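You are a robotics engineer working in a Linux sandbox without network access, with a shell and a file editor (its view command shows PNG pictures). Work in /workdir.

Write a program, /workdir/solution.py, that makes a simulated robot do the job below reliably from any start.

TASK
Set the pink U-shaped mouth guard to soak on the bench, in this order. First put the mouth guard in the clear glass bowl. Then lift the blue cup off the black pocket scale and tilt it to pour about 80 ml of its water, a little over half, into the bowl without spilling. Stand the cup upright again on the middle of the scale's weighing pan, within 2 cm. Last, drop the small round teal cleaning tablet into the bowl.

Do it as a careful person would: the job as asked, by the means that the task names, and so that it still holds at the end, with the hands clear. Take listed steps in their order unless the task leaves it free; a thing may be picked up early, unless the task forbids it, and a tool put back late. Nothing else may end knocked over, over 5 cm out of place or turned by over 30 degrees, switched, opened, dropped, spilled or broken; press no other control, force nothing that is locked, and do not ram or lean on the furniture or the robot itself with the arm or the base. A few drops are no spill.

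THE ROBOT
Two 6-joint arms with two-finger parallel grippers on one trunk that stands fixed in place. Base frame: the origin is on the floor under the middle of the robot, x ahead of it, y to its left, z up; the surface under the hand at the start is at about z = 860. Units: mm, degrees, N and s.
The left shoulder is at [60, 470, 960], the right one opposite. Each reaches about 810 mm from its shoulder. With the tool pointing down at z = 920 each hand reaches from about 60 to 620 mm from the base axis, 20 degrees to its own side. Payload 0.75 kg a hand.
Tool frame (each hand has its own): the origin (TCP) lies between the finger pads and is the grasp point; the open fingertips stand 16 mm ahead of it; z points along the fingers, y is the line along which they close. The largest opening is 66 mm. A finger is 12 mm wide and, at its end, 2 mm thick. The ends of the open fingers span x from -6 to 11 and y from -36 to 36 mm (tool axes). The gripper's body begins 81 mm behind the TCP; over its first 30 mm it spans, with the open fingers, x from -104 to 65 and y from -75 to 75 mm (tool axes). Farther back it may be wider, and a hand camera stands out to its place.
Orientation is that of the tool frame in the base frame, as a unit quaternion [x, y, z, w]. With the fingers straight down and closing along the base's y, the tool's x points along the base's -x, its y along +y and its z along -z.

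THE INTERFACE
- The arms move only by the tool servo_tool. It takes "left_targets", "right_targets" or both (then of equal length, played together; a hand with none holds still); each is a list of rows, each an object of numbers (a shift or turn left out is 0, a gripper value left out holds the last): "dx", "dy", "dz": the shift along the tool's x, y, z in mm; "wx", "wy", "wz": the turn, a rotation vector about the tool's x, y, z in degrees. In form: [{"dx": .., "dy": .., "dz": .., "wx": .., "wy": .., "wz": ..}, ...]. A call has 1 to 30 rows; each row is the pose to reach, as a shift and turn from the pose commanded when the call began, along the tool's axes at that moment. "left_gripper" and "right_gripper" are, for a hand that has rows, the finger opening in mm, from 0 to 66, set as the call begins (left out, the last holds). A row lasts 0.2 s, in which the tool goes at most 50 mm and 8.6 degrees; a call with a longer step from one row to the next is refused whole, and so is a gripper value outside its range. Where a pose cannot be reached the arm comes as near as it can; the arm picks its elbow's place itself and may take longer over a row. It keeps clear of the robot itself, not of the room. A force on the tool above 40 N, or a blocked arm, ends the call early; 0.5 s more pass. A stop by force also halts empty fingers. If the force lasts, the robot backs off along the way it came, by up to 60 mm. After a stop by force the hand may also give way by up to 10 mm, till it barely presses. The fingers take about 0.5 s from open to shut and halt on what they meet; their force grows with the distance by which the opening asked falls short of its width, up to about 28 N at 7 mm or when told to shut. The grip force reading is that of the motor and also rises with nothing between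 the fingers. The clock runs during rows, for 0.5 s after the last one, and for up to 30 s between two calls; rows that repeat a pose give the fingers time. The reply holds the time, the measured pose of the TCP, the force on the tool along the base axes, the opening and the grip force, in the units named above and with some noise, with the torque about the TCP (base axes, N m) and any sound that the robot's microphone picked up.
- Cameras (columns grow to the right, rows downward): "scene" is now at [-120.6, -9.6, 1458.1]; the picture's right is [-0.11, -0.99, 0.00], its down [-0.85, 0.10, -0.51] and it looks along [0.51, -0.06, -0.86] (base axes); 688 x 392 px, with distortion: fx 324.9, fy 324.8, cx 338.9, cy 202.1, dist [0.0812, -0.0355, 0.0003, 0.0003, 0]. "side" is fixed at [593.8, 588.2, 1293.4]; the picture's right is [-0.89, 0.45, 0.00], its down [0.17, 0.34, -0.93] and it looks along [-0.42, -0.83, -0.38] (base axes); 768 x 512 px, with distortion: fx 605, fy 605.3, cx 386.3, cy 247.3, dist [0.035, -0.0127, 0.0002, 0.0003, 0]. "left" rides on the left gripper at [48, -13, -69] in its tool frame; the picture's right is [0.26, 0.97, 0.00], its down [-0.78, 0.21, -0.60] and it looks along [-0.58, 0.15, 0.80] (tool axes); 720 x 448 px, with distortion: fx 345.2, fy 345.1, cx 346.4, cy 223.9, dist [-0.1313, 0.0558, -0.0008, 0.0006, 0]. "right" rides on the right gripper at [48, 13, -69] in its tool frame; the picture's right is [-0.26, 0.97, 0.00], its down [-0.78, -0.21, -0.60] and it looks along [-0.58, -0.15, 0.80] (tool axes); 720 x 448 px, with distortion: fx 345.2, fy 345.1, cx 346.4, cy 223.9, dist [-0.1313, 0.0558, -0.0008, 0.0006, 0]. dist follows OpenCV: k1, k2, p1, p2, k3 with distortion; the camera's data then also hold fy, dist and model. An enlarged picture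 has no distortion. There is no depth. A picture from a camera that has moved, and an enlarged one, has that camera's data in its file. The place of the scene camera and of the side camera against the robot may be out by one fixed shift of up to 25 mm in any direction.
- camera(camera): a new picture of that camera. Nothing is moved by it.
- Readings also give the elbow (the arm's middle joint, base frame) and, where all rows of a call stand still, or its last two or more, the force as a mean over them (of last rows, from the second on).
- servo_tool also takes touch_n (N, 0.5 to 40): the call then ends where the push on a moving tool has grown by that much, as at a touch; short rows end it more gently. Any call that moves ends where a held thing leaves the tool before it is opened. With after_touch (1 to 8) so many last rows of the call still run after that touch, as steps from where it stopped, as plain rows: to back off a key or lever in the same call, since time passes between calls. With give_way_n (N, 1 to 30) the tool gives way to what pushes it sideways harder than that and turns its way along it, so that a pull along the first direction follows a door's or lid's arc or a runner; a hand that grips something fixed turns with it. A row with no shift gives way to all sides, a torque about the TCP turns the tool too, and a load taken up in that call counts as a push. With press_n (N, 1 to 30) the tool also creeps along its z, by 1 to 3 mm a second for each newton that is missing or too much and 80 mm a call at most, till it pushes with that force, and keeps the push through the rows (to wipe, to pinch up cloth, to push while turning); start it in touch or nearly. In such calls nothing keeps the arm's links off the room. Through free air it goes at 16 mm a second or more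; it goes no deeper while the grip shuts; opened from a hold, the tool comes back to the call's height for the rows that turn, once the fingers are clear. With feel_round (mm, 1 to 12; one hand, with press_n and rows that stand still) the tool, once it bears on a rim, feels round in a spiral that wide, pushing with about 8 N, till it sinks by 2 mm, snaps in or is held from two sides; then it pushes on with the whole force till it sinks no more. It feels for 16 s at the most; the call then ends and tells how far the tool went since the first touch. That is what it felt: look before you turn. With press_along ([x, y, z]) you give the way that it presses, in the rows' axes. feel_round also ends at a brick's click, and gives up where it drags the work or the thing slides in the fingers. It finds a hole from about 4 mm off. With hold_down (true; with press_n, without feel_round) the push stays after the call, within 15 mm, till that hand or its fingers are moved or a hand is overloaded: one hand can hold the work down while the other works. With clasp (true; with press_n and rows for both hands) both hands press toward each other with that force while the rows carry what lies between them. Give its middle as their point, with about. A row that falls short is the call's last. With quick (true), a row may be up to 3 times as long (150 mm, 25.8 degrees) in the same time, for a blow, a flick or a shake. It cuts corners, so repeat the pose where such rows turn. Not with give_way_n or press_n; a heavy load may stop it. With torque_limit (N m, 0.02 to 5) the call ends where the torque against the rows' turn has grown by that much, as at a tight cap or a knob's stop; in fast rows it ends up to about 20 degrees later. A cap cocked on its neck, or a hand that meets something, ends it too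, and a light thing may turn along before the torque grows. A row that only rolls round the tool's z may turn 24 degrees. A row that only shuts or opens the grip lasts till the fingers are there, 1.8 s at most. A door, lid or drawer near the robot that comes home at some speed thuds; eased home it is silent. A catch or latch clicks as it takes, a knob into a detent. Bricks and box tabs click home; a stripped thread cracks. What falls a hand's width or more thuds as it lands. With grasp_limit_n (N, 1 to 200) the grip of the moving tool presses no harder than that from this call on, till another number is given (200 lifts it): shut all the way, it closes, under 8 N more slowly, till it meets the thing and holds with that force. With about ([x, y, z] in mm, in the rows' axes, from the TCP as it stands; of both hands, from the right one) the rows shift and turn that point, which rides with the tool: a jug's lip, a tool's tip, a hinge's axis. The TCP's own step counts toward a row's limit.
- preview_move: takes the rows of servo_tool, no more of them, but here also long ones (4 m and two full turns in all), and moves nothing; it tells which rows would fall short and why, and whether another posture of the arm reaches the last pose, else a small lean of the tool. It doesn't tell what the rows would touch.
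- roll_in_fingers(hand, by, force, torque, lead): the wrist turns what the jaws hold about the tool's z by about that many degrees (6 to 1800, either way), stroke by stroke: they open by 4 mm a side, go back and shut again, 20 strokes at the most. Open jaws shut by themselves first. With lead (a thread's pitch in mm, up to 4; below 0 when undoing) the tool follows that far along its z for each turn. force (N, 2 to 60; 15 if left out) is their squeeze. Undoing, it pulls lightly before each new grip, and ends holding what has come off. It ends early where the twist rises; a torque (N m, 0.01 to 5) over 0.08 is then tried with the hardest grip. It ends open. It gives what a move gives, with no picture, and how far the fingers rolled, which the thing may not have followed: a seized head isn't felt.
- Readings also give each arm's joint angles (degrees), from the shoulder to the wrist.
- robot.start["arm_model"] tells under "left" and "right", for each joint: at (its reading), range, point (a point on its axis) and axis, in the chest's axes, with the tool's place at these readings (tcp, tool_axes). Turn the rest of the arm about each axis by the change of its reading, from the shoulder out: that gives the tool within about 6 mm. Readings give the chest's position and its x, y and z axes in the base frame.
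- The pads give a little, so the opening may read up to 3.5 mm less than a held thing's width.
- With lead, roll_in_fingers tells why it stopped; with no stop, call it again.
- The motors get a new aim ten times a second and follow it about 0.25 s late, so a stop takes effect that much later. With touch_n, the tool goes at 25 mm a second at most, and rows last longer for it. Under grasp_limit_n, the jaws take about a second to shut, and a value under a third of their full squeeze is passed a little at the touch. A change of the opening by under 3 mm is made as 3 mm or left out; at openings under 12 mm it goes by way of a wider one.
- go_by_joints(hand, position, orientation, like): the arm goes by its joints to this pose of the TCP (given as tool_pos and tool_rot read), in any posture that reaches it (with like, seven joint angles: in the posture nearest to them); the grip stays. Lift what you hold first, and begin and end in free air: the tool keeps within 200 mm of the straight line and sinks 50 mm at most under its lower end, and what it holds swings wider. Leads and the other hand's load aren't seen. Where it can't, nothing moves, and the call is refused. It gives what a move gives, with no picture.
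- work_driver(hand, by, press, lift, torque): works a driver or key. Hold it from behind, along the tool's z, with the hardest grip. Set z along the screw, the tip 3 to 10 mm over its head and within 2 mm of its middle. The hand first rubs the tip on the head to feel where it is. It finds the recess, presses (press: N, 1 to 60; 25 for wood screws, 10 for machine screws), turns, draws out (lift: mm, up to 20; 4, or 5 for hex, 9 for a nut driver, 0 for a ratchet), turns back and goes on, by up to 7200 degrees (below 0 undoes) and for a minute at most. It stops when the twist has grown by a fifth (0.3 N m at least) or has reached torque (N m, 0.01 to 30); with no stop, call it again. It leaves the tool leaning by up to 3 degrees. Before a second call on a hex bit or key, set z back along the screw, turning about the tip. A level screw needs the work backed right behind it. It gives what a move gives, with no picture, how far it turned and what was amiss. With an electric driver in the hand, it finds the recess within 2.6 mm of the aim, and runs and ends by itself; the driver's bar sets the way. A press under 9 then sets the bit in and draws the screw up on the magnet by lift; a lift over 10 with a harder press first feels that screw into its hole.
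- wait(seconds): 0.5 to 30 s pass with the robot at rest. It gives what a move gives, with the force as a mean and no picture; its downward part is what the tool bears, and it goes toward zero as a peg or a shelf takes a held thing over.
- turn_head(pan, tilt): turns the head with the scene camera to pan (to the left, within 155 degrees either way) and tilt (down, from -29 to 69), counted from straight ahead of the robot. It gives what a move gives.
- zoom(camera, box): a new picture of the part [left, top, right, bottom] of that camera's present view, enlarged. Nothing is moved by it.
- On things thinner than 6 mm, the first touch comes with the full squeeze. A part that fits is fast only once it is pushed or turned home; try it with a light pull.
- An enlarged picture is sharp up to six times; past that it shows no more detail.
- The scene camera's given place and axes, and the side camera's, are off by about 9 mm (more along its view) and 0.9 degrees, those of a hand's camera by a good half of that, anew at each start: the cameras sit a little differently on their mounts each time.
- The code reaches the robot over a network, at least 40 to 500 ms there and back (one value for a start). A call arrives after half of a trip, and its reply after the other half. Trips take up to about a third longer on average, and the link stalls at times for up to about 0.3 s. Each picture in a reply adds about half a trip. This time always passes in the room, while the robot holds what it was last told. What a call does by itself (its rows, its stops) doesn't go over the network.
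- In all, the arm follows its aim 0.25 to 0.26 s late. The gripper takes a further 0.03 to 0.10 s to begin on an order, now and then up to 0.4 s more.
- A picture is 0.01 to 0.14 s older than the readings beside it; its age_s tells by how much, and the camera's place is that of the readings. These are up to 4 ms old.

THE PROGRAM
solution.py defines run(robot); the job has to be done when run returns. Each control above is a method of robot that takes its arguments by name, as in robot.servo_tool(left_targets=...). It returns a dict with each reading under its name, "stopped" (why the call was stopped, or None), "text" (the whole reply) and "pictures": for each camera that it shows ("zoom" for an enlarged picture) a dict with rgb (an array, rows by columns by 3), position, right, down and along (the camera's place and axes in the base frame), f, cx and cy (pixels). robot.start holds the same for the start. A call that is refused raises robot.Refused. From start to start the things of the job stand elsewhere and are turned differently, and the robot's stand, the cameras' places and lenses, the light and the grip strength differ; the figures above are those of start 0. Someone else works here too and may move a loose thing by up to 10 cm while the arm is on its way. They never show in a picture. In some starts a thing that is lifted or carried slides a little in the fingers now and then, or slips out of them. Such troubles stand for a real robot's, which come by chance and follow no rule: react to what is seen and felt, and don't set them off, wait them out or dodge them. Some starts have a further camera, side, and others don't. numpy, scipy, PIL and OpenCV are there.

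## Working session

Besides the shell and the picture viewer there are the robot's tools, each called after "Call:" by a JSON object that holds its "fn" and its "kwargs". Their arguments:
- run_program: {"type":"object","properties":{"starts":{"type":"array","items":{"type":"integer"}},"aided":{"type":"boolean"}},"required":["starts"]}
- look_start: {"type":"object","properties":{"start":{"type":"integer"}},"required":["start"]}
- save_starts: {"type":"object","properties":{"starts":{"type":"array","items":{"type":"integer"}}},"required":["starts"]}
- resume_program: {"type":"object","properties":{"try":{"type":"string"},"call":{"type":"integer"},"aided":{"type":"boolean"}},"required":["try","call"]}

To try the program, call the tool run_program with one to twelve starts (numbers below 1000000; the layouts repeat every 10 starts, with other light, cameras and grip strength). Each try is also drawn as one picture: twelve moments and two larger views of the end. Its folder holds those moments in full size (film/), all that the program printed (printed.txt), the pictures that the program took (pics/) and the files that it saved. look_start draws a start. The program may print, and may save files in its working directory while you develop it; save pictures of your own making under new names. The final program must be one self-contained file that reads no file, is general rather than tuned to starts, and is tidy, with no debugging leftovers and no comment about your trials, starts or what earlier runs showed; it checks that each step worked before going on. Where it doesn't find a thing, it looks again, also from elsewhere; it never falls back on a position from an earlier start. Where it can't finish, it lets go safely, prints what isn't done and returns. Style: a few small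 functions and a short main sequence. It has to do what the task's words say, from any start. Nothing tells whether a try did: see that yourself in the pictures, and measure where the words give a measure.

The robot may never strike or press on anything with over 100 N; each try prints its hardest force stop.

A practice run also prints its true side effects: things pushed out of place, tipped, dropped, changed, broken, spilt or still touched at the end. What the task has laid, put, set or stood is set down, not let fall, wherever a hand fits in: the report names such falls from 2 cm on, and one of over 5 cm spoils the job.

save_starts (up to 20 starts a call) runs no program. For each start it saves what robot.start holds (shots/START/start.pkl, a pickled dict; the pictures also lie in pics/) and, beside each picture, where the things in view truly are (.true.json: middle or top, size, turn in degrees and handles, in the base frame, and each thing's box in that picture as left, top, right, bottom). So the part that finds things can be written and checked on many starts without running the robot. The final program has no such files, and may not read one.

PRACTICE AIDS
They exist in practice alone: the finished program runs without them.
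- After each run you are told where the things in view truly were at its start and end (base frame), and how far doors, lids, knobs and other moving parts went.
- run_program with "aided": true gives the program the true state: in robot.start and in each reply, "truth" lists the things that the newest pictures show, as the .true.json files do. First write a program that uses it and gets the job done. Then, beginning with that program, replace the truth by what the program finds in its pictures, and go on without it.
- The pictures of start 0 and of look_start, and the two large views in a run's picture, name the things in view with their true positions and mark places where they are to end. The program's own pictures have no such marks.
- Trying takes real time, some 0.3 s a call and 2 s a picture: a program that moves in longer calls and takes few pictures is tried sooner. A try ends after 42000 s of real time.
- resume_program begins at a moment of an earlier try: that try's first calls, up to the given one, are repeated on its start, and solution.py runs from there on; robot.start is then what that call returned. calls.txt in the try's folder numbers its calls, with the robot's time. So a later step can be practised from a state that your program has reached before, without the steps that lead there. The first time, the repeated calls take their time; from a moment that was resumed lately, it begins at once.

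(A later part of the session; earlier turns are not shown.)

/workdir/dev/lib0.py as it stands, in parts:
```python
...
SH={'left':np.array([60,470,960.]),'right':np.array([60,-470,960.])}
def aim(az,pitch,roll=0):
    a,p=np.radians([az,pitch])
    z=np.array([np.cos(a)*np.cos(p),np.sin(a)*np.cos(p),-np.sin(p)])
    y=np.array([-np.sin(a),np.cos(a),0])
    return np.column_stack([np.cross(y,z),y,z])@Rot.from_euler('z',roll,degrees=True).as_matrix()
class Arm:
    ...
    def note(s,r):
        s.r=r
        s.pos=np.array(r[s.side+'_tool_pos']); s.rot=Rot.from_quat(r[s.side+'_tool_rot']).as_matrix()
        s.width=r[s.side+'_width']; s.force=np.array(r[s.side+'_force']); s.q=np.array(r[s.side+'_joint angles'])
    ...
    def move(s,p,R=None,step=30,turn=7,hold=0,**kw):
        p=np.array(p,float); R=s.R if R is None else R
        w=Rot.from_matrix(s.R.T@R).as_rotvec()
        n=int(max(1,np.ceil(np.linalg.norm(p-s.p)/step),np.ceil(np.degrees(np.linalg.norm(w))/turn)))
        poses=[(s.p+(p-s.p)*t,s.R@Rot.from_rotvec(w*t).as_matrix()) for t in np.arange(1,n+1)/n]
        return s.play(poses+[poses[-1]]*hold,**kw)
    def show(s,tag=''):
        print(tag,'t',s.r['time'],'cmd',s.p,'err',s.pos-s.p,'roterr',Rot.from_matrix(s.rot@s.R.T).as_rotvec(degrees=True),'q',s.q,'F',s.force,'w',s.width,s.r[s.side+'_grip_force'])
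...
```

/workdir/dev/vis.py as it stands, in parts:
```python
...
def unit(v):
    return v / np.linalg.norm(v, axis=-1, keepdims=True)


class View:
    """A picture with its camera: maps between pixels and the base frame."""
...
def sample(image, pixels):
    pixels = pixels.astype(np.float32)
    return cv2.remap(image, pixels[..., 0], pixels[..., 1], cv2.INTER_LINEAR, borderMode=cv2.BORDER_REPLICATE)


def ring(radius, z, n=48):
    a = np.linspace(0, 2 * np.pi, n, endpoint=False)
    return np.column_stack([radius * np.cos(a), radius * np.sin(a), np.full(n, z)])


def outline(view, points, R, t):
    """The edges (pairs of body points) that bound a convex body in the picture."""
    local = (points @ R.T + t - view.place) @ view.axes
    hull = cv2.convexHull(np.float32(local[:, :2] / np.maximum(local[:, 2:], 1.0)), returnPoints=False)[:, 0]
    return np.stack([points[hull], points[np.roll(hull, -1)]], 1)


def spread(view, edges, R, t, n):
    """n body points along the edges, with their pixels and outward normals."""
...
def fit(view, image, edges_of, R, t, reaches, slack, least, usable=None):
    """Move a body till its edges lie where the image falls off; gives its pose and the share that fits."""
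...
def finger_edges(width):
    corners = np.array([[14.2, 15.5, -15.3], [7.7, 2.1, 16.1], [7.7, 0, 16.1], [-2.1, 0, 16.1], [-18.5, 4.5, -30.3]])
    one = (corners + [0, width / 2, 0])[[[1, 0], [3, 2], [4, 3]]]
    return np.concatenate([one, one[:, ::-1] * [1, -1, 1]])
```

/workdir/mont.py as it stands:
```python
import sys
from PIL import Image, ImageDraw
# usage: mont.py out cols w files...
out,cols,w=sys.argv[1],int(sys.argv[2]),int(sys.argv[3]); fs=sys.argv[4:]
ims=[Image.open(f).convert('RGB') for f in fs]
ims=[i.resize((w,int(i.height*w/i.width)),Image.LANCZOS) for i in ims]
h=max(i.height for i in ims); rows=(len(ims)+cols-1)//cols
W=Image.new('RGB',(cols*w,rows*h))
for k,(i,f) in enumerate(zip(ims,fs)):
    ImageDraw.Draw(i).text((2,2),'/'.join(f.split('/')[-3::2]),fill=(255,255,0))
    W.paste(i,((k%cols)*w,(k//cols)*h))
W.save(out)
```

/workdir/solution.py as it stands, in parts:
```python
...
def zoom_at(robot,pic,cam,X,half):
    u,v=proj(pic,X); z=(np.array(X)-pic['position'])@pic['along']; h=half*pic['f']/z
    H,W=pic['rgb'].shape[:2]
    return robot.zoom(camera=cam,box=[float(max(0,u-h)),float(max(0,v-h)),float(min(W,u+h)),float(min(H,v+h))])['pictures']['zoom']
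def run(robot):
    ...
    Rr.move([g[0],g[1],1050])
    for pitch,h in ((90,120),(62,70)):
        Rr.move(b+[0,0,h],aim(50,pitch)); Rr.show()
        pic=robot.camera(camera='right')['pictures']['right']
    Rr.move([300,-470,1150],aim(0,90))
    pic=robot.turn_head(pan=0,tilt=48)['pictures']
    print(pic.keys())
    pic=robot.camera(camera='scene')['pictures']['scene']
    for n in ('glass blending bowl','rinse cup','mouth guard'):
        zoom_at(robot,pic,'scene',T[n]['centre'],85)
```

View /tmp/m.png

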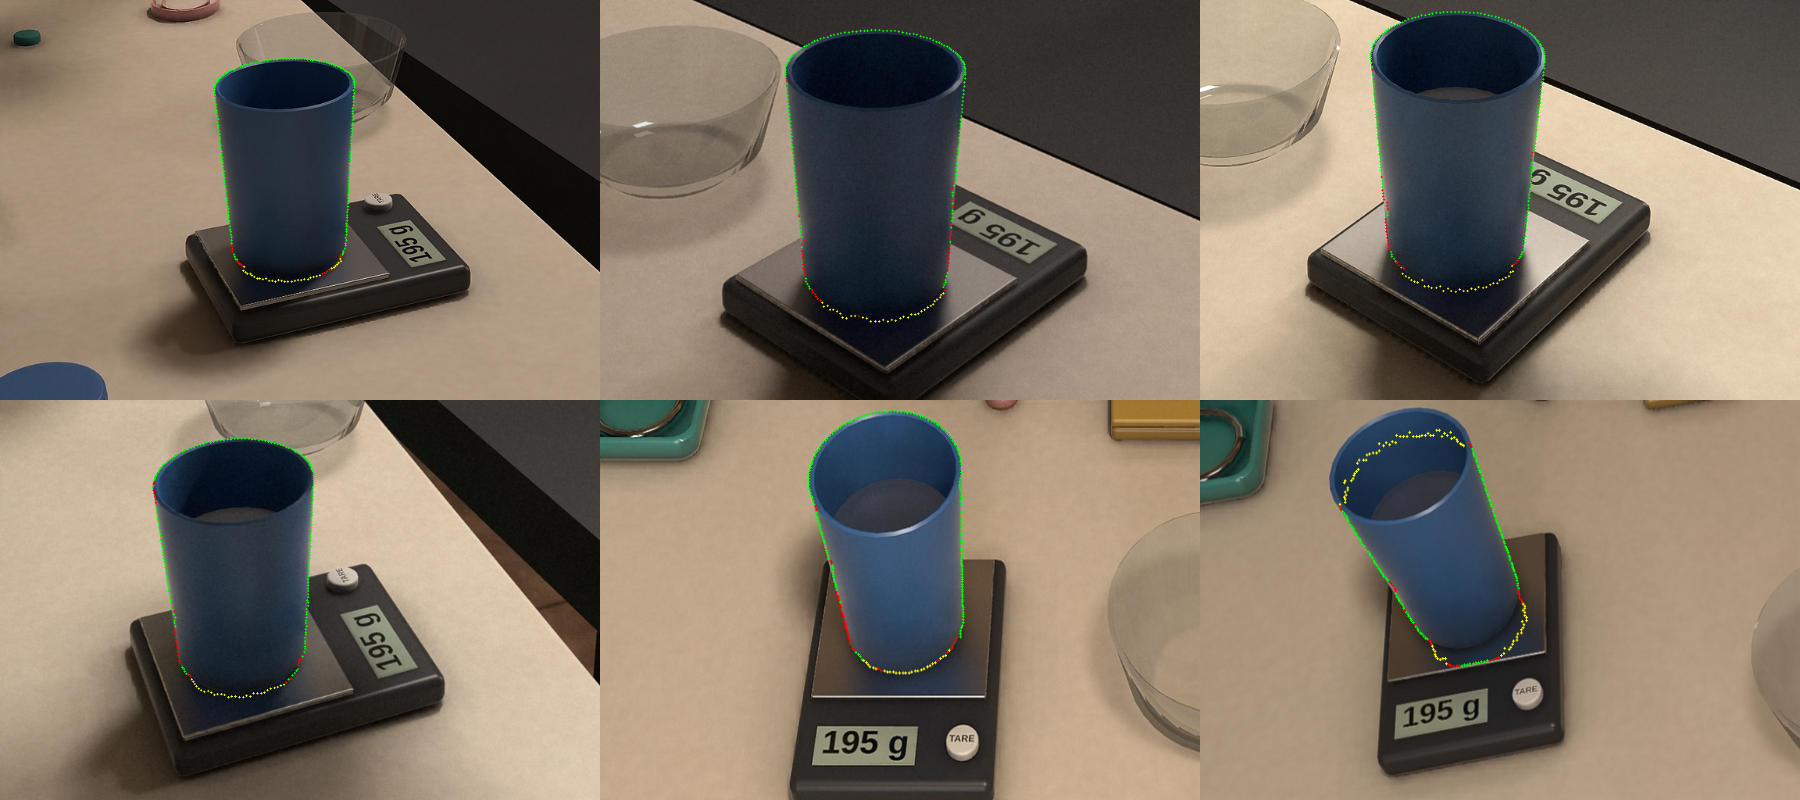

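```bash
cd /workdir/dev; cat >> vis.py <<'E'


def grid(*spans):
    return np.stack(np.meshgrid(*[np.arange(-half, half + 0.1, step) for half, step in spans]), -1).reshape(-1, len(spans))


def search(view, image, edges, R, t, shifts, gap, cap):
    """Of the shifted places of a body, the one where the image falls off most across its edges."""
    points, _, normals = spread(view, edges, R, t, 60)
    pixels = view.pixels(points @ R.T + t + shifts[:, None])
    across = normals * gap * view.f[0] / np.linalg.norm(t - view.place)
    image = cv2.GaussianBlur(image, (0, 0), 1.5)
    scores = np.clip(sample(image, pixels - across) - sample(image, pixels + across), -cap, cap).mean(1)
    return t + shifts[scores.argmax()]
E
cat > e3.py <<'E'
CUP=np.vstack([ring(36,95),ring(30,0)])
def radial(p): d=np.array(p)-SH['left']; return np.degrees(np.arctan2(d[1],d[0]))
def run(robot):
    s=robot.start
    T={t['name']:t for t in s['truth']}
    c=np.array(T['rinse cup']['centre']); c[2]=879
    L=Arm(robot,'left'); Rr=Arm(robot,'right')
    for A,y in ((L,470),(Rr,-470)):
        A.p,A.R=np.array([300,y,1150.]),aim(0,90)
        A.note(robot.go_by_joints(hand=A.side,position=list(A.p),orientation=list(Rot.from_matrix(A.R).as_quat()),like=[0,0,0,80,0,100,0])); A.show('park')
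    robot.turn_head(pan=0,tilt=48)
    az=radial(c); d=aim(az,0)[:,2]
    L.move(c-d*100+[0,0,170],aim(az,90)); L.show('above')
    v=View(robot.camera(camera='left')['pictures']['left'])
    R1,t1,q=fit(v,-v.rgb.mean(2),lambda *_:finger_edges(L.width),L.rot,L.pos,(12,8,4,2,1,.5),[.35]*3+[6]*3,5)
    mount=R1.T@v.axes,R1.T@(v.place-t1); print('mount',mount[1],q)
    def look():
        v=View(robot.camera(camera='left')['pictures']['left']); v.axes=L.rot@mount[0]; v.place=L.pos+L.rot@mount[1]; return v
    L.move(c-d*100+[0,0,45],aim(az,35),step=20,turn=5); L.show('pre')
    v=look(); img=v.rgb[...,2]-v.rgb[...,0]; R=np.eye(3)
    t=search(v,img,outline(v,CUP,R,c),R,c,grid((48,4),(40,4),(30,15))@v.axes.T,4,40)
    R,t,q=fit(v,img,lambda R,t:outline(v,CUP,R,t),R,t,(8,5,3,2,1),[3,3,3,30,30,30],1.5)
    def rep(tag):
        a=R[:,2]; g=t+a*20
        print(tag,'cup',t,'axis in tool',L.rot.T@a*100,'grasp pt in tool',L.rot.T@(g-L.pos),'q',round(q,2),'truth',[x['centre'] for x in L.r['truth'] if x['name']=='rinse cup'])
    rep('first')
    def pose(g):
        az=radial(g); B=aim(az,0); a=R[:,2]
        pitch=np.degrees(np.arctan2(a@B[:,2],a[2])); roll=-np.degrees(np.arcsin(a@B[:,1]))/np.cos(np.radians(35))
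        return aim(az,35+pitch,roll)
    for back,up in ((70,25),(45,12),(36,8),(36,8),(36,8),(24,5),(12,2),(0,0),(0,0)):
        g=t+R[:,2]*(20+up)-d*back
        for k in range(4):
            e=g-L.pos
            if k and abs(e@L.rot[:,1])<.6 and np.linalg.norm(e)<2.5: break
            p=L.p+e*(1 if k==0 else .8); L.move(p,pose(p),step=8); L.show('   step')
        v=look(); img=v.rgb[...,2]-v.rgb[...,0]
        R,t,q=fit(v,img,lambda R,t:outline(v,CUP,R,t),R,t,(5,3,2,1),[1,1,1,5,5,2],1.5); rep(str(back))
    robot.camera(camera='side')
    L.move(L.p,hold=5,grip=0,grasp_limit_n=15); L.show('closed')
    L.move(L.p+[0,0,50],step=8); L.show('lifted'); v=look(); print([x for x in L.r['truth'] if x['name']=='rinse cup'])
    robot.camera(camera='side'); robot.camera(camera='scene')
E
cat lib0.py vis.py e3.py > ../solution.py
```

```text
(no output)
```

Call:
{"fn": "run_program", "kwargs": {"starts": [0], "aided": true}}

```text
start 0: the program ran to its end; ended at 57 s after 42 calls; force stops 0; side effects: rinse cup is still touched; picture: runs/006_start0/film.png
truly, at the start (base frame, mm): mouth guard middle [326.0, -324.0, 865.0], turned 149.0 degrees; glass blending bowl middle [308.0, -86.0, 885.0], turned 104.0 degrees; rinse cup middle [424.0, 125.0, 927.0], turned -95.0 degrees; pocket scale pan top [424.0, 125.0, 879.0], turned -95.0 degrees; cleaning tablet middle [454.0, -318.0, 864.0], turned 163.0 degrees; tare button middle [357.0, 96.0, 879.0], slid to -0.0 (shut 0.0, open 3.0); pocket scale middle [404.0, 126.0, 869.0], turned -95.0 degrees; battery test button middle [541.0, -335.0, 883.0], slid to -0.0 (shut 0.0, open 3.0); sunday morning lid middle [518.0, -427.0, 884.0], turned to -0.0 degrees (shut 0.0, open 110.0);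 monday morning lid middle [515.0, -453.0, 884.0], turned to -0.0 degrees (shut 0.0, open 110.0); battery tester middle [575.0, -315.0, 877.0], turned -95.0 degrees; tuesday morning lid middle [513.0, -479.0, 884.0], turned to -0.0 degrees (shut 0.0, open 110.0); lipstick cap middle [589.0, 70.0, 910.0], turned -95.0 degrees; wednesday morning lid middle [511.0, -505.0, 884.0], turned to -0.0 degrees (shut 0.0, open 110.0); lipstick middle [589.0, 70.0, 893.0], turned -95.0 degrees; morning pill organizer middle [513.0, -506.0, 871.0], turned -95.0 degrees
truly, at the end (base frame, mm): mouth guard middle [326.0, -324.0, 865.0], turned 149.0 degrees; glass blending bowl middle [308.0, -86.0, 885.0], turned 104.0 degrees; rinse cup middle [424.0, 126.0, 956.0], turned -96.0 degrees; pocket scale pan top [424.0, 125.0, 879.0], turned -95.0 degrees; cleaning tablet middle [454.0, -318.0, 864.0], turned 163.0 degrees; pocket scale middle [404.0, 126.0, 869.0], turned -95.0 degrees; tare button middle [357.0, 96.0, 879.0], slid to -0.0 (shut 0.0, open 3.0); lipstick cap middle [589.0, 70.0, 910.0], turned -95.0 degrees; lipstick middle [589.0, 70.0, 893.0], turned -95.0 degrees; bronzer compact lid middle [580.0, -30.0, 872.0], turned to -0.0 degrees (shut 0.0, open 120.0); bronzer compact middle [580.0, -30.0, 864.0], turned -95.0 degrees; bangle middle [599.0, 288.0, 867.0], turned -95.0 degrees; comb middle [669.0, 123.0, 862.0], turned -5.0 degrees; jewelry dish middle [601.0, 310.0, 868.0], turned -95.0 degrees; silver ring middle [586.0, 351.0, 867.0], turned -95.0 degrees; toothbrush middle [689.0, 0.0, 868.0], turned -5.0 degrees
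truly, parts that move: tare button slides from 0 (shut) to 3 (open) mm: -0 at the start, -0 to -0 on the way, -0 at the end; battery test button slides from 0 (shut) to 3 (open) mm: -0 at the start, -0 to -0 on the way, -0 at the end; sunday morning lid turns from 0 (shut) to 110 (open) degrees: -0 at the start, -0 to -0 on the way, -0 at the end; monday morning lid turns from 0 (shut) to 110 (open) degrees: -0 at the start, -0 to -0 on the way, -0 at the end; tuesday morning lid turns from 0 (shut) to 110 (open) degrees: -0 at the start, -0 to -0 on the way, -0 at the end; wednesday morning lid turns from 0 (shut) to 110 (open) degrees: -0 at the start, -0 to -0 on the way, -0 at the end; thursday morning lid turns from 0 (shut) to 110 (open) degrees: -0 at the start, -0 to -0 on the way, -0 at the end; friday morning lid turns from 0 (shut) to 110 (open) degrees: -0 at the start, -0 to -0 on the way, -0 at the end
3] q [ 44.2   9.3   0.  128.1  -1.4  -9.4   0.6] F [ -1.7  -0.2 -11.5] w 65.9 0.0
   step t 35.5 cmd [400.  140.2 927. ] err [ -4.9   3.8 -21.4] roterr [ 1.8  2.1 -0.3] q [ 44.1   8.8   0.  128.   -2.1  -8.9   1.2] F [ -2.   -0.3 -12.1] w 65.9 0.0
36 cup [421.5 119.5 877.4] axis in tool [-79.1  -0.2 -61.1] grasp pt in tool [-15.8   1.   33.5] q 0.64 truth [[424.0, 125.0, 927.0]]
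   step t 37.7 cmd [408.9 131.9 923.8] err [-4.1  3.  -5.7] roterr [ 0.3  0.7 -0.1] q [ 44.1   9.1   0.  125.6  -1.6  -8.6   0.9] F [-10.1  10.7   0.3] w 65.9 0.1
   step t 39.1 cmd [408.3 132.6 911.2] err [-1.5  0.3 -0.3] roterr [ 0.2  0.3 -0.2] q [ 44.1  10.6   0.  125.5  -1.5 -10.4   0.7] F [ 0.6 -1.5  7.7] w 65.9 0.0
   step t 40.4 cmd [406.1 134.8 904.4] err [-1. -0. -1.] roterr [ 0.1  0.2 -0.4] q [ 44.1  11.4   0.  126.5  -1.4 -12.2   0.5] F [ 2.3 -3.4  8.2] w 65.9 0.0
24 cup [421.6 119.6 878.2] axis in tool [-81.5  -0.2 -58. ] grasp pt in tool [-8.9  0.6 21.3] q 0.57 truth [[424.0, 125.0, 927.0]]
   step t 42.6 cmd [413.7 127.6 901.2] err [-4.9  3.1 -6.9] roterr [ 0.7  0.9 -0.3] q [ 44.1  13.5   0.  125.2  -1.4 -12.3   0.5] F [-10.8   8.2   4.1] w 65.9 0.1
   step t 43.9 cmd [416.9 125.2 905.9] err [-4.4  2.7 -8. ] roterr [ 0.8  0.9 -0.3] q [ 44.   13.5   0.  124.1  -2.  -11.3   1. ] F [-9.4  8.2  0.6] w 65.9 0.0
12 cup [421.2 119.9 877.9] axis in tool [-80.9  -0.2 -58.8] grasp pt in tool [-7.1  0.3  9.6] q 0.45 truth [[424.0, 125.0, 927.0]]
   step t 46.1 cmd [425.6 117.  905.9] err [-4.3  2.8 -6.7] roterr [ 0.5  0.6 -0.4] q [ 43.9  15.    0.  121.5  -2.5 -10.3   1.4] F [-12.1   9.    1.5] w 65.9 0.1
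0 cup [421.8 120.  878.2] axis in tool [-81.2  -0.3 -58.3] grasp pt in tool [0.6 0.2 0.8] q 0.41 truth [[424.0, 125.0, 927.0]]
   step t 48.3 cmd [425.9 117.  905. ] err [-4.4  2.6 -6.9] roterr [ 0.4  0.7 -0.4] q [ 43.9  15.2   0.  121.4  -2.5 -10.3   1.4] F [-10.6   9.7   2. ] w 65.9 0.0
0 cup [421.6 120.2 878.2] axis in tool [-81.2  -0.3 -58.4] grasp pt in tool [ 0.1  0.2 -0.2] q 0.41 truth [[424.0, 125.0, 927.0]]
closed t 52.2 cmd [425.9 117.  905. ] err [-3.   3.2 -6.8] roterr [ 0.9  0.7 -0.1] q [ 43.9  15.2   0.  121.1  -0.6  -9.8  -0.5] F [-10.4   7.6   0.1] w 59.8 13.7
lifted t 54.7 cmd [425.9 117.  955. ] err [ -5.8   3.7 -28.4] roterr [ 2.6  2.6 -0.2] q [ 44.1  10.9   0.  118.6  -1.5  -0.5   0.5] F [ -0.4   1.6 -13.2] w 59.8 13.4
[{'name': 'rinse cup', 'centre': [424.0, 127.0, 955.0], 'size': [72.0, 68.0, 95.0], 'yaw': -95.0, 'tilt': 2, 'foot_top_z': [907.0, 1004.0]}]
```

```bash
cd /workdir; d=runs/006_start0; head -32 $d/printed.txt | cut -c1-200; python3 mont.py /tmp/m.png 4 450 $(ls $d/pics/*.png | grep -v 000_ | sed -n '2,3p;6p;8,9p;12,20p')
```

```text
park t 2.2 cmd [ 300.  470. 1150.] err [ 4.4 -1.1 -4.4] roterr [0.1 1.5 0. ] q [  0.3 -18.5   0.   92.7  -0.1 107.3   0.2] F [13.  -0.8 10.1] w 65.9 0.1
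park t 4.2 cmd [ 300. -470. 1150.] err [ 5.3  1.6 -4.4] roterr [-0.   0.9  0.1] q [  0.4 -18.8   0.   92.9   0.  106.8   0.2] F [11.8  0.8  7.5] w 65.9 0.0
above t 8.9 cmd [ 351.4  193.8 1049. ] err [-2.8  5.1 -5.2] roterr [0.9 1.1 0.5] q [43.1  8.   0.  83.   0.1 90.4  0.2] F [-12.4  10.5  -6.5] w 65.9 0.0
mount [ 47.5 -12.6 -66.5] 0.9583333333333334
pre t 12.9 cmd [351.4 193.8 924. ] err [1.1 0.  0.7] roterr [0.5 0.3 0.1] q [ 43.4  -4.    0.  141.9   0.5 -12.4  -0.6] F [ 3.  -0.6  7.9] w 65.9 0.0
first cup [422.4 118.9 874.8] axis in tool [-82.7  -1.1 -56.2] grasp pt in tool [-35.3  -6.8 101. ] q 0.92 truth [[424.0, 125.0, 927.0]]
   step t 15.8 cmd [370.8 165.9 919.1] err [-3.4  4.6 -4.5] roterr [0.5 0.3 0.3] q [ 44.4   1.9   0.  136.2   1.6 -11.1  -2.5] F [-9.   9.4  0.7] w 65.9 0.1
   step t 17.2 cmd [374.5 162.3 923.3] err [-2.8  3.5 -5. ] roterr [0.6 0.4 0.2] q [ 44.4   2.2   0.  134.7   1.6  -9.8  -2.6] F [-8.9 11.1  1.5] w 65.9 0.0
70 cup [421.6 118.3 876. ] axis in tool [-80.5   0.5 -59.3] grasp pt in tool [-23.8   0.8  68.6] q 0.9 truth [[424.0, 125.0, 927.0]]
   step t 19.9 cmd [391.7 145.2 913. ] err [-4.9  4.1 -6.5] roterr [ 0.9  0.9 -0. ] q [ 44.5   7.4   0.  130.7   0.4 -11.2  -1.3] F [-8.8  7.6  4.4] w 65.9 0.1
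   step t 21.2 cmd [393.4 144.8 914.2] err [-5.1  3.4 -6.3] roterr [ 0.7  0.6 -0.3] q [ 44.4   7.5   0.  130.4  -0.1 -11.2  -0.9] F [-10.    8.6   3.2] w 65.9 0.1
   step t 22.4 cmd [393.9 145.2 914.3] err [-5.2  2.6 -5.9] roterr [ 0.7  0.5 -0.4] q [ 44.4   7.5   0.  130.3  -0.4 -11.2  -0.7] F [-10.6   8.3   1.3] w 65.9 0.0
   step t 23.8 cmd [394.1 146.  914.1] err [-4.7  2.4 -5.8] roterr [ 0.7  0.5 -0.5] q [ 44.2   7.5   0.  130.3  -1.1 -11.2  -0.1] F [-10.    8.7   2.3] w 65.9 0.0
45 cup [421.6 119.  875.6] axis in tool [-80.7   0.3 -59. ] grasp pt in tool [-15.7   1.6  42.7] q 0.72 truth [[424.0, 125.0, 927.0]]
   step t 26.1 cmd [400.1 141.  909.3] err [-5.4  2.8 -6.7] roterr [ 0.9  1.  -0.3] q [ 44.2   9.4   0.  128.9  -0.7 -11.5  -0.1] F [-10.1   8.6   3. ] w 65.9 0.1
36 cup [421.3 119.3 877.6] axis in tool [-80.4  -0.1 -59.4] grasp pt in tool [-17.7   1.1  32. ] q 0.62 truth [[424.0, 125.0, 927.0]]
   step t 28.1 cmd [400.5 141.  912.4] err [-4.7  3.3 -9.9] roterr [ 1.   1.1 -0.1] q [ 44.2   9.5   0.  128.8   0.7 -11.5  -1.3] F [-5.9  8.1 -2.2] w 65.9 0.1
   step t 29.3 cmd [399.9 140.6 914.9] err [ -3.9   4.  -12.8] roterr [1.2 1.4 0.4] q [ 44.2   9.5   0.  128.7   1.3 -11.1  -1.6] F [-5.4  7.  -4.1] w 65.9 0.2
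   step t 30.8 cmd [399.2 140.  917.7] err [ -3.9   3.9 -15.9] roterr [1.3 1.6 0.2] q [ 44.2   9.5   0.  128.5   0.4 -10.5  -0.8] F [-2.1  1.5 -5.4] w 65.9 0.1
   step t 32.1 cmd [399.1 139.9 920.8] err [ -4.7   3.7 -19.5] roterr [ 1.8  1.9 -0.2] q [ 44.2   9.5   0.  128.4  -1.  -10.1   0.2] F [-2.3  2.4 -9.9] w 65.9 0.1
36 cup [421.3 119.2 877.4] axis in tool [-79.3  -0.1 -61. ] grasp pt in tool [-19.2   1.4  31.2] q 0.62 truth [[424.0, 125.0, 927.0]]
   step t 34.2 cmd [399.8 140.  924.8] err [ -4.9   3.4 -22.2] roterr [ 1.8  2.  -0.3] q [ 44.2   9.3   0.  128.1  -1.4  -9.4   0.6] F [ -1.7  -0.2 -11.5] w 65.9 0.0
   step t 35.5 cmd [400.  140.2 927. ] err [ -4.9   3.8 -21.4] roterr [ 1.8  2.1 -0.3] q [ 44.1   8.8   0.  128.   -2.1  -8.9   1.2] F [ -2.   -0.3 -12.1] w 65.9 0.0
36 cup [421.5 119.5 877.4] axis in tool [-79.1  -0.2 -61.1] grasp pt in tool [-15.8   1.   33.5] q 0.64 truth [[424.0, 125.0, 927.0]]
   step t 37.7 cmd [408.9 131.9 923.8] err [-4.1  3.  -5.7] roterr [ 0.3  0.7 -0.1] q [ 44.1   9.1   0.  125.6  -1.6  -8.6   0.9] F [-10.1  10.7   0.3] w 65.9 0.1
   step t 39.1 cmd [408.3 132.6 911.2] err [-1.5  0.3 -0.3] roterr [ 0.2  0.3 -0.2] q [ 44.1  10.6   0.  125.5  -1.5 -10.4   0.7] F [ 0.6 -1.5  7.7] w 65.9 0.0
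   step t 40.4 cmd [406.1 134.8 904.4] err [-1. -0. -1.] roterr [ 0.1  0.2 -0.4] q [ 44.1  11.4   0.  126.5  -1.4 -12.2   0.5] F [ 2.3 -3.4  8.2] w 65.9 0.0
24 cup [421.6 119.6 878.2] axis in tool [-81.5  -0.2 -58. ] grasp pt in tool [-8.9  0.6 21.3] q 0.57 truth [[424.0, 125.0, 927.0]]
   step t 42.6 cmd [413.7 127.6 901.2] err [-4.9  3.1 -6.9] roterr [ 0.7  0.9 -0.3] q [ 44.1  13.5   0.  125.2  -1.4 -12.3   0.5] F [-10.8   8.2   4.1] w 65.9 0.1
   step t 43.9 cmd [416.9 125.2 905.9] err [-4.4  2.7 -8. ] roterr [ 0.8  0.9 -0.3] q [ 44.   13.5   0.  124.1  -2.  -11.3   1. ] F [-9.4  8.2  0.6] w 65.9 0.0
12 cup [421.2 119.9 877.9] axis in tool [-80.9  -0.2 -58.8] grasp pt in tool [-7.1  0.3  9.6] q 0.45 truth [[424.0, 125.0, 927.0]]
   step t 46.1 cmd [425.6 117.  905.9] err [-4.3  2.8 -6.7] roterr [ 0.5  0.6 -0.4] q [ 43.9  15.    0.  121.5  -2.5 -10.3   1.4] F [-12.1   9.    1.5] w 65.9 0.1
```

View /tmp/m.png

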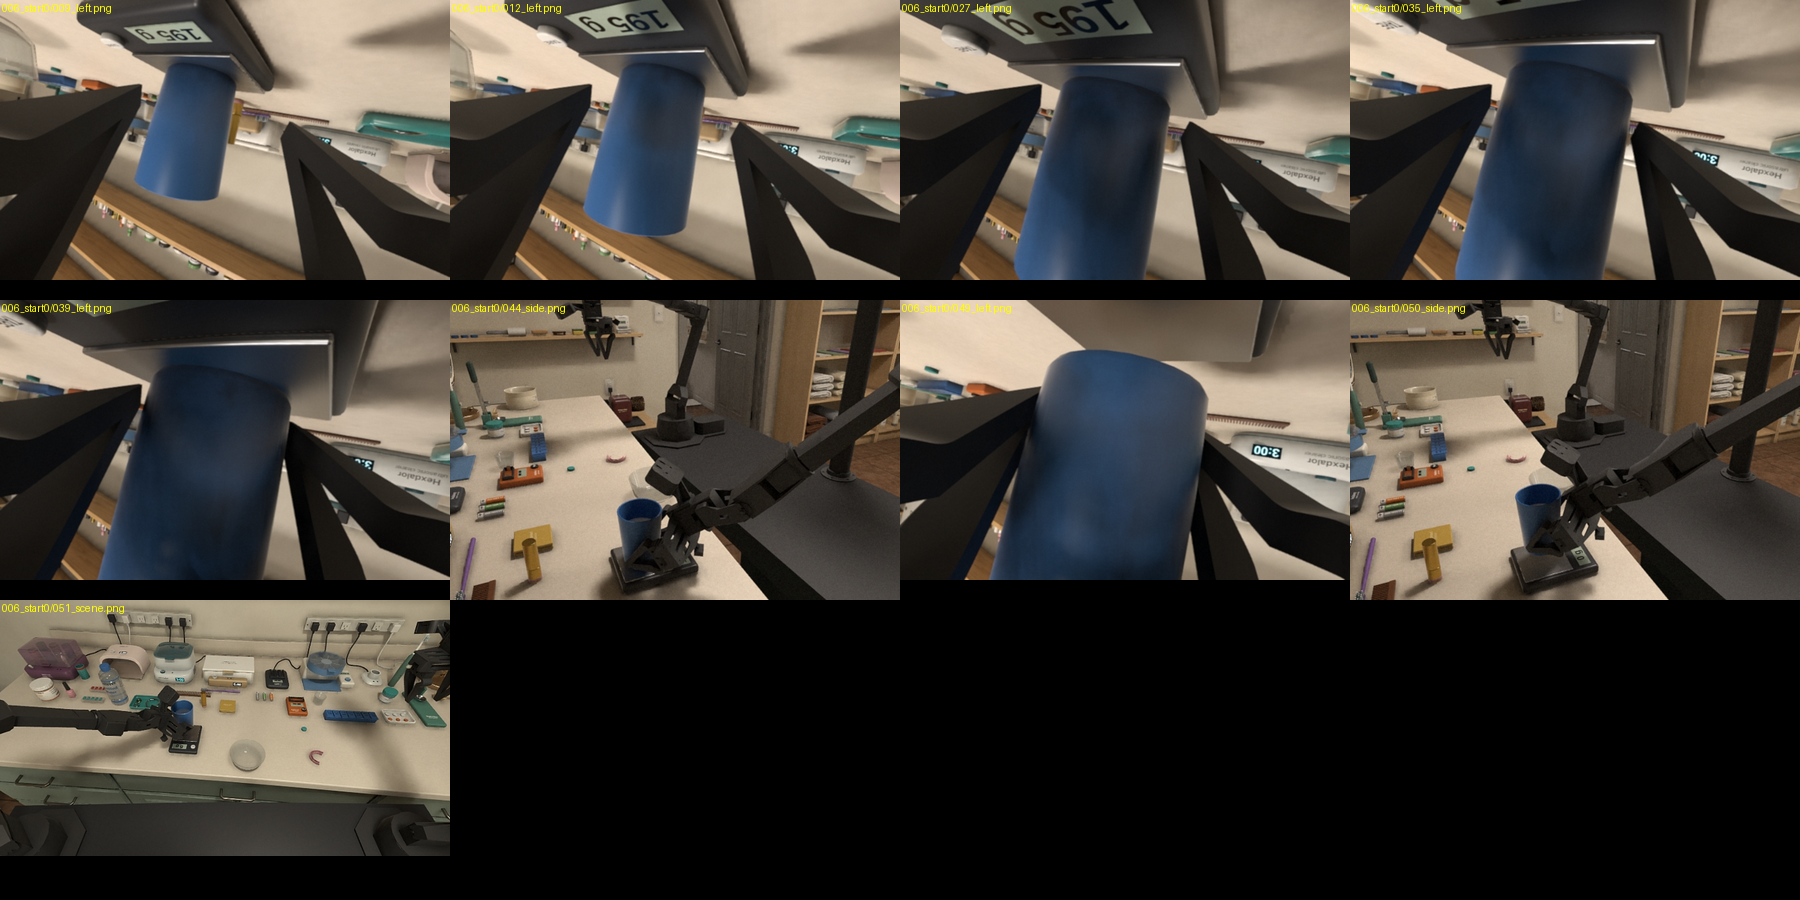

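```bash
cd /workdir/dev; python3 - <<'E'
s=open('e3.py').read()
i=s.index("    for back,up in")
s=s[:i]+'''    lag=np.zeros(3); side=aim(az,0)[:,1]
    for back,up in ((70,28),(48,16),(34,9),(16,3),(0,0)):
        g=t+R[:,2]*(20+up)-d*back
        p=g+lag; L.move(p,pose(p),step=8); lag=L.p-L.pos
        for k in range(6 if back in (48,34) else 0):
            e=(g-L.pos)@side
            if abs(e)<.6: break
            p=L.p+side*(e*.8+np.sign(e)*.3); L.move(p,pose(p),step=8); lag=lag+side*((L.p-L.pos-lag)@side)
        L.show('   step')
        v=look(); img=v.rgb[...,2]-v.rgb[...,0]
        R,t,q=fit(v,img,lambda R,t:outline(v,CUP,R,t),R,t,(5,3,2,1),[1,1,1,5,5,2],1.5); rep(str(back))
    L.move(L.p,hold=5,grip=0,grasp_limit_n=20); L.show('closed')
    home=L.p.copy(),L.R.copy(),L.pos.copy()
    Gt=L.rot.T@(t-L.pos); GR=L.rot.T@R; offset=t-c
    L.move(L.p+[0,0,85],step=10); L.show('lifted')
    b=np.array(T['glass blending bowl']['centre'])+offset; b[2]+=26
    p=b.copy()
    for k in range(5):
        Rp=aim(radial(p),35,-80); a=Rp@GR[:,2]; u=unit(a*[1,1,0]); p=b-u*103+[0,0,36]
    L.move(p+[0,0,35],aim(radial(p),35),step=12); L.show('over')
    L.move(p+[0,0,5],step=8); L.show('down'); print('want',p)
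    scene=robot.camera(camera='scene')['pictures']['scene']; sv=View(scene)
    def shot():
        u,v=sv.pixels(L.pos+[25,5,0]); robot.zoom(camera='scene',box=[u-45,v-45,u+45,v+45])
        print('   read tilt',np.degrees(np.arccos((L.rot@GR)[2,2])),[(x['centre'],x['tilt'],x) if 0 else (x['centre'],x['tilt']) for x in L.r['truth'] if x['name']=='rinse cup'],[l for l in L.r['text'].split('\\n') if 'sound' in l or 'hear' in l])
    for roll in (40,55,62,69,76,83):
        L.move(L.p,aim(radial(p),35,-roll),turn=5 if roll==40 else 1.5,hold=3); L.show(str(roll)); shot()
        if roll==69: robot.camera(camera='side'); robot.camera(camera='left')
    L.note(robot.wait(seconds=2)); shot(); print(L.r['text']); print(L.r['truth'])
    L.move(L.p,aim(radial(p),35),turn=5); L.show('upright')
    L.move(L.p+[0,0,45],step=10)
    L.move(home[0]+[0,0,60],home[1],step=12); L.show('back')
    for h in (20,6,-2):
        L.move(home[2]+[0,0,h]+(L.p-L.pos if h<20 else [0,0,4]),step=5); L.show('lower')
    L.move(L.p,hold=3,grip=66); L.show('open')
    L.move(L.p-L.R[:,2]*90+[0,0,10],step=8); L.show('away')
    L.move(L.p-d*30+[0,0,120]); L.move([300,470,1150],aim(0,90))
    u,v=sv.pixels(c+[-20,0,0]); robot.zoom(camera='scene',box=[u-35,v-35,u+35,v+35])
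    u,v=sv.pixels(b); robot.zoom(camera='scene',box=[u-35,v-35,u+35,v+35])
'''
open('e4.py','w').write(s)
E
cat lib0.py vis.py e4.py > ../solution.py
```

```text
(no output)
```

Call:
{"fn": "run_program", "kwargs": {"starts": [2], "aided": true}}

```text
start 2: the program ran to its end; ended at 80 s after 57 calls; force stops 0; side effects: spilled 8 ml or g; rinse cup is still touched; something was spilt; picture: runs/007_start2/film.png
truly, at the start (base frame, mm): mouth guard middle [246.0, -172.0, 865.0], turned -150.0 degrees; glass blending bowl middle [393.0, -142.0, 885.0], turned 46.0 degrees; rinse cup middle [376.0, 159.0, 927.0], turned -90.0 degrees; pocket scale pan top [376.0, 159.0, 879.0], turned -90.0 degrees; cleaning tablet middle [316.0, -249.0, 864.0], turned -151.0 degrees; tare button middle [312.0, 125.0, 879.0], slid to -0.0 (shut 0.0, open 3.0); pocket scale middle [356.0, 159.0, 869.0], turned -90.0 degrees; battery test button middle [531.0, -289.0, 883.0], slid to -0.0 (shut 0.0, open 3.0); lipstick cap middle [546.0, 117.0, 910.0], turned -90.0 degrees; lipstick middle [546.0, 117.0, 893.0], turned -90.0 degrees; battery tester middle [564.0, -268.0, 877.0], turned -90.0 degrees; bronzer compact lid middle [546.0, 17.0, 872.0], turned to -0.0 degrees (shut 0.0, open 120.0); sunday morning lid middle [515.0, -383.0, 884.0], turned to -0.0 degrees (shut 0.0, open 110.0); bronzer compact middle [546.0, 17.0, 864.0], turned -90.0 degrees; monday morning lid middle [515.0, -409.0, 884.0], turned to -0.0 degrees (shut 0.0, open 110.0); aa battery middle [624.0, -170.0, 866.0], turned -90.0 degrees
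truly, at the end (base frame, mm): mouth guard middle [246.0, -172.0, 865.0], turned -150.0 degrees; glass blending bowl middle [393.0, -142.0, 885.0], turned 46.0 degrees; rinse cup middle [312.0, 373.0, 1234.0], turned -39.0 degrees; pocket scale pan top [376.0, 159.0, 879.0], turned -90.0 degrees; cleaning tablet middle [316.0, -249.0, 864.0], turned -151.0 degrees; wednesday morning lid middle [515.0, -462.0, 884.0], turned to -0.0 degrees (shut 0.0, open 110.0); thursday morning lid middle [515.0, -489.0, 884.0], turned to -0.0 degrees (shut 0.0, open 110.0); tuesday morning lid middle [515.0, -436.0, 884.0], turned to -0.0 degrees (shut 0.0, open 110.0); friday morning lid middle [514.0, -515.0, 884.0], turned to -0.0 degrees (shut 0.0, open 110.0); monday morning lid middle [515.0, -409.0, 884.0], turned to -0.0 degrees (shut 0.0, open 110.0); saturday morning lid middle [514.0, -541.0, 884.0], turned to -0.0 degrees (shut 0.0, open 110.0); sunday morning lid middle [515.0, -383.0, 884.0], turned to -0.0 degrees (shut 0.0, open 110.0); morning pill organizer middle [517.0, -462.0, 871.0], turned -90.0 degrees; distilled water bottle cap middle [549.0, 477.0, 1021.0], turned -90.0 degrees; vitamin tablet middle [517.0, -612.0, 867.0], turned -90.0 degrees; battery test button middle [531.0, -289.0, 883.0], slid to -0.0 (shut 0.0, open 3.0)
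truly, parts that move: tare button slides from 0 (shut) to 3 (open) mm: -0 at the start, -0 to -0 on the way, -0 at the end; battery test button slides from 0 (shut) to 3 (open) mm: -0 at the start, -0 to -0 on the way, -0 at the end; bronzer compact lid turns from 0 (shut) to 120 (open) degrees: -0 at the start, -0 to -0 on the way, -0 at the end; sunday morning lid turns from 0 (shut) to 110 (open) degrees: -0 at the start, -0 to -0 on the way, -0 at the end; monday morning lid turns from 0 (shut) to 110 (open) degrees: -0 at the start, -0 to -0 on the way, -0 at the end; wednesday morning lid turns from 0 (shut) to 110 (open) degrees: -0 at the start, -0 to -0 on the way, -0 at the end; thursday morning lid turns from 0 (shut) to 110 (open) degrees: -0 at the start, -0 to -0 on the way, -0 at the end; tuesday morning lid turns from 0 (shut) to 110 (open) degrees: -0 at the start, -0 to -0 on the way, -0 at the end
es': [[496.0, -409.0, 884.0]], 'moves': 'turns', 'axis': [0.01, 1.0, 0.0], 'pivot': [536.0, -410.0, 882.0], 'now': -0.0, 'shut_open': [0.0, 110.0]}, {'name': 'tuesday morning lid', 'centre': [515.0, -436.0, 884.0], 'handles': [[496.0, -436.0, 884.0]], 'moves': 'turns', 'axis': [0.01, 1.0, 0.0], 'pivot': [536.0, -436.0, 882.0], 'now': -0.0, 'shut_open': [0.0, 110.0]}, {'name': 'top middle bench drawer', 'centre': [408.0, -42.0, 713.0], 'handles': [[200.0, -40.0, 734.0]], 'moves': 'slides', 'axis': [-1.0, 0.01, 0.0], 'now': 0.0, 'shut_open': [0.0, 359.0]}, {'name': 'aa battery', 'centre': [624.0, -170.0, 866.0], 'size': [14.0, 14.0, 50.0], 'yaw': -90.0, 'tilt': 90, 'foot_top_z': [857.0, 876.0]}, {'name': 'wednesday morning lid', 'centre': [515.0, -462.0, 884.0], 'handles': [[495.0, -462.0, 884.0]], 'moves': 'turns', 'axis': [0.01, 1.0, 0.0], 'pivot': [535.0,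 -462.0, 882.0], 'now': -0.0, 'shut_open': [0.0, 110.0]}, {'name': 'dose cup', 'centre': [603.0, -363.0, 880.0], 'size': [48.0, 46.0, 40.0], 'yaw': -90.0, 'tilt': 0, 'foot_top_z': [860.0, 900.0]}, {'name': 'morning pill organizer', 'centre': [517.0, -462.0, 871.0], 'size': [186.0, 36.0, 22.0], 'yaw': -90.0, 'tilt': 0, 'foot_top_z': [860.0, 882.0]}, {'name': 'aa battery', 'centre': [625.0, -140.0, 866.0], 'size': [14.0, 14.0, 50.0], 'yaw': -90.0, 'tilt': 90, 'foot_top_z': [857.0, 876.0]}]
upright t 59.6 cmd [ 340.8 -219.3  945.9] err [ -1.5   2.4 -19.1] roterr [1.8 1.1 0.2] q [67.8 56.7  0.  38.5  0.2 31.8  0.2] F [-11.2  29.7  -3.3] w 58.0 21.5
back t 68.7 cmd [394.5 155.1 956.3] err [ -3.5 -20.2 -15. ] roterr [ 1.7  1.9 -1.4] q [ 45.7   4.2   0.  124.3 -48.9   1.   46.2] F [  9.7 -12.   -5. ] w 58.0 21.9
lower t 69.5 cmd [391.  158.7 914.9] err [  0.3 -23.   26.6] roterr [ 1.6  2.  -1.2] q [ 45.5   4.2   0.  124.4 -49.4   0.8  46.9] F [  8.6 -11.1  -4.1] w 58.0 21.6
lower t 70.3 cmd [390.7 181.7 870.3] err [  0.7 -46.   71.4] roterr [ 1.5  1.9 -1.2] q [ 45.5   4.2   0.  124.4 -49.4   0.9  46.9] F [ 7.7 -7.7 -4.4] w 58.0 22.0
lower t 71.1 cmd [390.3 204.7 817.5] err [  1.1 -68.  123.4] roterr [ 1.7  2.  -1.2] q [ 45.4   4.2   0.  124.5 -50.    0.8  47.3] F [  7.  -10.4  -3.7] w 58.0 22.1
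open t 72.7 cmd [390.3 204.7 817.5] err [  1.2 -68.3 125.1] roterr [ 1.6  1.7 -1.2] q [ 45.4   4.    0.  124.5 -50.    0.8  47.4] F [ 9.8 -9.4 -3.5] w 66.0 0.1
away t 76.0 cmd [337.7 254.2 881.2] err [  4.4 -68.3 127.4] roterr [ 1.3  1.6 -1. ] q [ 45.7 -15.9   0.  131.8  -4.4  12.8   2. ] F [  9.8 -10.4  -3.2] w 66.0 0.0
```

```bash
cd /workdir; d=$(ls -d runs/* | tail -1); head -44 $d/printed.txt | cut -c1-170 | tail -n +4; python3 mont.py /tmp/m.png 4 450 $(ls $d/pics/*.png | grep -v 000_ | tail -12)
```

```text
mount [ 45.9  -7.8 -66.8] 0.9666666666666667
pre t 10.5 cmd [304.7 229.1 924. ] err [0.9 0.4 0.4] roterr [0.2 0.4 0. ] q [ 44.2 -14.5   0.  153.1  -1.3 -13.3   1.2] F [ 1.5 -0.2  7.7] w 66.0 0.0
first cup [390.2 168.8 871.4] axis in tool [-83.3  -7.5 -54.8] grasp pt in tool [-33.1  14.7 103.5] q 0.92 truth [[376.0, 159.0, 927.0]]
   step t 12.3 cmd [339.1 214.2 919.3] err [-4.5  1.8 -3.4] roterr [ 0.4  0.4 -0. ] q [ 42.8  -7.4   0.  146.8   0.9 -11.8  -5.8] F [-7.6  7.4  0.9] w 66.0 0.1
70 cup [388.8 169.7 871.9] axis in tool [-81.4  -0.1 -58.1] grasp pt in tool [-24.5   3.2  71.7] q 0.1 truth [[376.0, 159.0, 927.0]]
   step t 14.1 cmd [358.2 198.9 911.2] err [-5.3  3.1 -5.5] roterr [ 0.8  1.  -0.3] q [ 42.4  -1.8   0.  142.6  -0.6 -12.7  -4.6] F [-9.2  6.1  4.5] w 66.0 0.0
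48 cup [387.2 169.1 871.6] axis in tool [-80.8  -0.2 -58.9] grasp pt in tool [-18.8  -0.8  46.7] q 0.1 truth [[376.0, 159.0, 927.0]]
   step t 19.4 cmd [367.7 187.7 905.9] err [-4.5  1.5 -4.9] roterr [ 0.7  0.5 -0.2] q [ 42.9   1.7   0.  139.7   0.7 -13.5  -5.8] F [-5.5  5.3  4.8] w 66.0 0.2
34 cup [386.5 165.5 873.2] axis in tool [-81.4  -0.1 -58.1] grasp pt in tool [-14.8  -1.9  31.6] q 0.08 truth [[377.0, 158.0, 927.0]]
   step t 21.0 cmd [380.6 171.8 901.7] err [-3.3  2.6 -4.9] roterr [0.3 0.5 0. ] q [ 43.    5.4   0.  135.8  -0.1 -13.4  -5. ] F [-8.9  7.5  1.9] w 66.0 0.1
16 cup [391.5 158.8 871.5] axis in tool [-80.8   2.5 -58.8] grasp pt in tool [-9.2 -1.9 20.3] q 0.57 truth [[386.0, 156.0, 927.0]]
   step t 22.4 cmd [394.5 155.1 896.3] err [-3.2  4.7 -5.5] roterr [0.8 0.8 0. ] q [ 43.1   9.3   0.  131.7   0.1 -13.2  -3.5] F [-7.1  9.4  3.4] w 66.0 0.0
0 cup [391.6 159.2 872.9] axis in tool [-80.8   0.2 -58.9] grasp pt in tool [-2.4 -1.  -0.3] q 0.32 truth [[386.0, 156.0, 927.0]]
closed t 24.6 cmd [394.5 155.1 896.3] err [-3.5  3.6 -5.4] roterr [0.5 0.9 0.4] q [ 43.4   9.4   0.  131.6   1.4 -13.2  -4.2] F [-6.5  7.7  4.9] w 58.4 22.4
lifted t 27.0 cmd [394.5 155.1 981.3] err [ -2.7   3.9 -24.5] roterr [2.  2.4 0.3] q [ 43.2  -0.2   0.  126.1  -1.2   4.   -1.9] F [  1.1   0.  -13. ] w 58.4 22.1
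over t 34.8 cmd [ 340.8 -219.3  975.9] err [  0.7   2.9 -18.5] roterr [1.5 0.8 0.2] q [67.7 55.8  0.  34.7  0.2 36.3  0. ] F [-13.2  32.9  -5.1] w 58.4 21.9
down t 36.2 cmd [ 340.8 -219.3  945.9] err [  0.3   3.  -12.1] roterr [1.2 0.8 0.1] q [67.7 56.1  0.  38.9  0.4 31.5 -0.2] F [ 3.1 -4.6  4.4] w 58.4 22.4
want [ 340.8 -219.3  940.9]
40 t 39.1 cmd [ 340.8 -219.3  945.9] err [ -1.4   1.9 -17.7] roterr [ 1.6  0.7 -0.2] q [67.8 56.6  0.  38.7  0.5 31.5 39.5] F [ 2.3 -5.9  2.9] w 58.4 22.4
   read tilt 31.857747858708876 [([345.0, -211.0, 957.0], 35)] []
55 t 42.7 cmd [ 340.8 -219.3  945.9] err [ -1.3   3.2 -19.9] roterr [1.9 1.1 0.1] q [67.8 56.6  0.  38.8  0.2 31.8 55.1] F [-11.5  29.2  -3.1] w 58.4 22.5
   read tilt 43.61157479547917 [([348.0, -206.0, 951.0], 47)] []
62 t 45.1 cmd [ 340.8 -219.3  945.9] err [ -0.8   2.4 -18.1] roterr [1.7 0.8 0.2] q [67.8 56.6  0.  38.6  0.  31.8 62.1] F [-12.5  33.1  -3.1] w 58.4 22.0
   read tilt 48.802985666643394 [([349.0, -205.0, 951.0], 52)] []
69 t 47.5 cmd [ 340.8 -219.3  945.9] err [ -0.8   2.3 -17.9] roterr [1.7 0.9 0.2] q [67.8 56.6  0.  38.6  0.1 31.7 69.1] F [-8.  21.1 -1.6] w 58.4 21.6
   read tilt 54.15835668566557 [([349.0, -203.0, 948.0], 58)] []
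76 t 50.2 cmd [ 340.8 -219.3  945.9] err [ -0.6   2.2 -16.9] roterr [ 1.9  0.7 -0. ] q [67.8 56.7  0.  38.2  0.1 32.1 75.8] F [-13.   32.3  -2.5] w 58.4 22.0
   read tilt 59.07665983695374 [([349.0, -202.0, 947.0], 63)] []
83 t 52.6 cmd [ 340.8 -219.3  945.9] err [ -0.6   1.3 -15.8] roterr [ 1.3  0.6 -0. ] q [67.8 56.7  0.  38.3  0.1 31.6 82.8] F [-1.4  5.8  2. ] w 58.4 21.8
   read tilt 64.47821835079186 [([349.0, -201.0, 946.0], 68)] []
   read tilt 64.47821835079186 [([349.0, -201.0, 946.0], 68)] []
time: 55.4
left_tool_pos: [340.2, -218.0, 930.0]
left_tool_rot: [-0.118, 0.885, -0.436, 0.113]
left_force: [-1.9, 5.3, 1.6]
left_mean force: [-2.2, 5.18, 1.05]
left_moment: [-0.12, -0.18, 0.0]
left_width: 58.4
left_grip_force: 22.2
left_joint angles: [67.8, 56.7, 0.0, 38.3, 0.1, 31.6, 82.8]
left_elbow: [167.0, 207.9, 1074.8]
```

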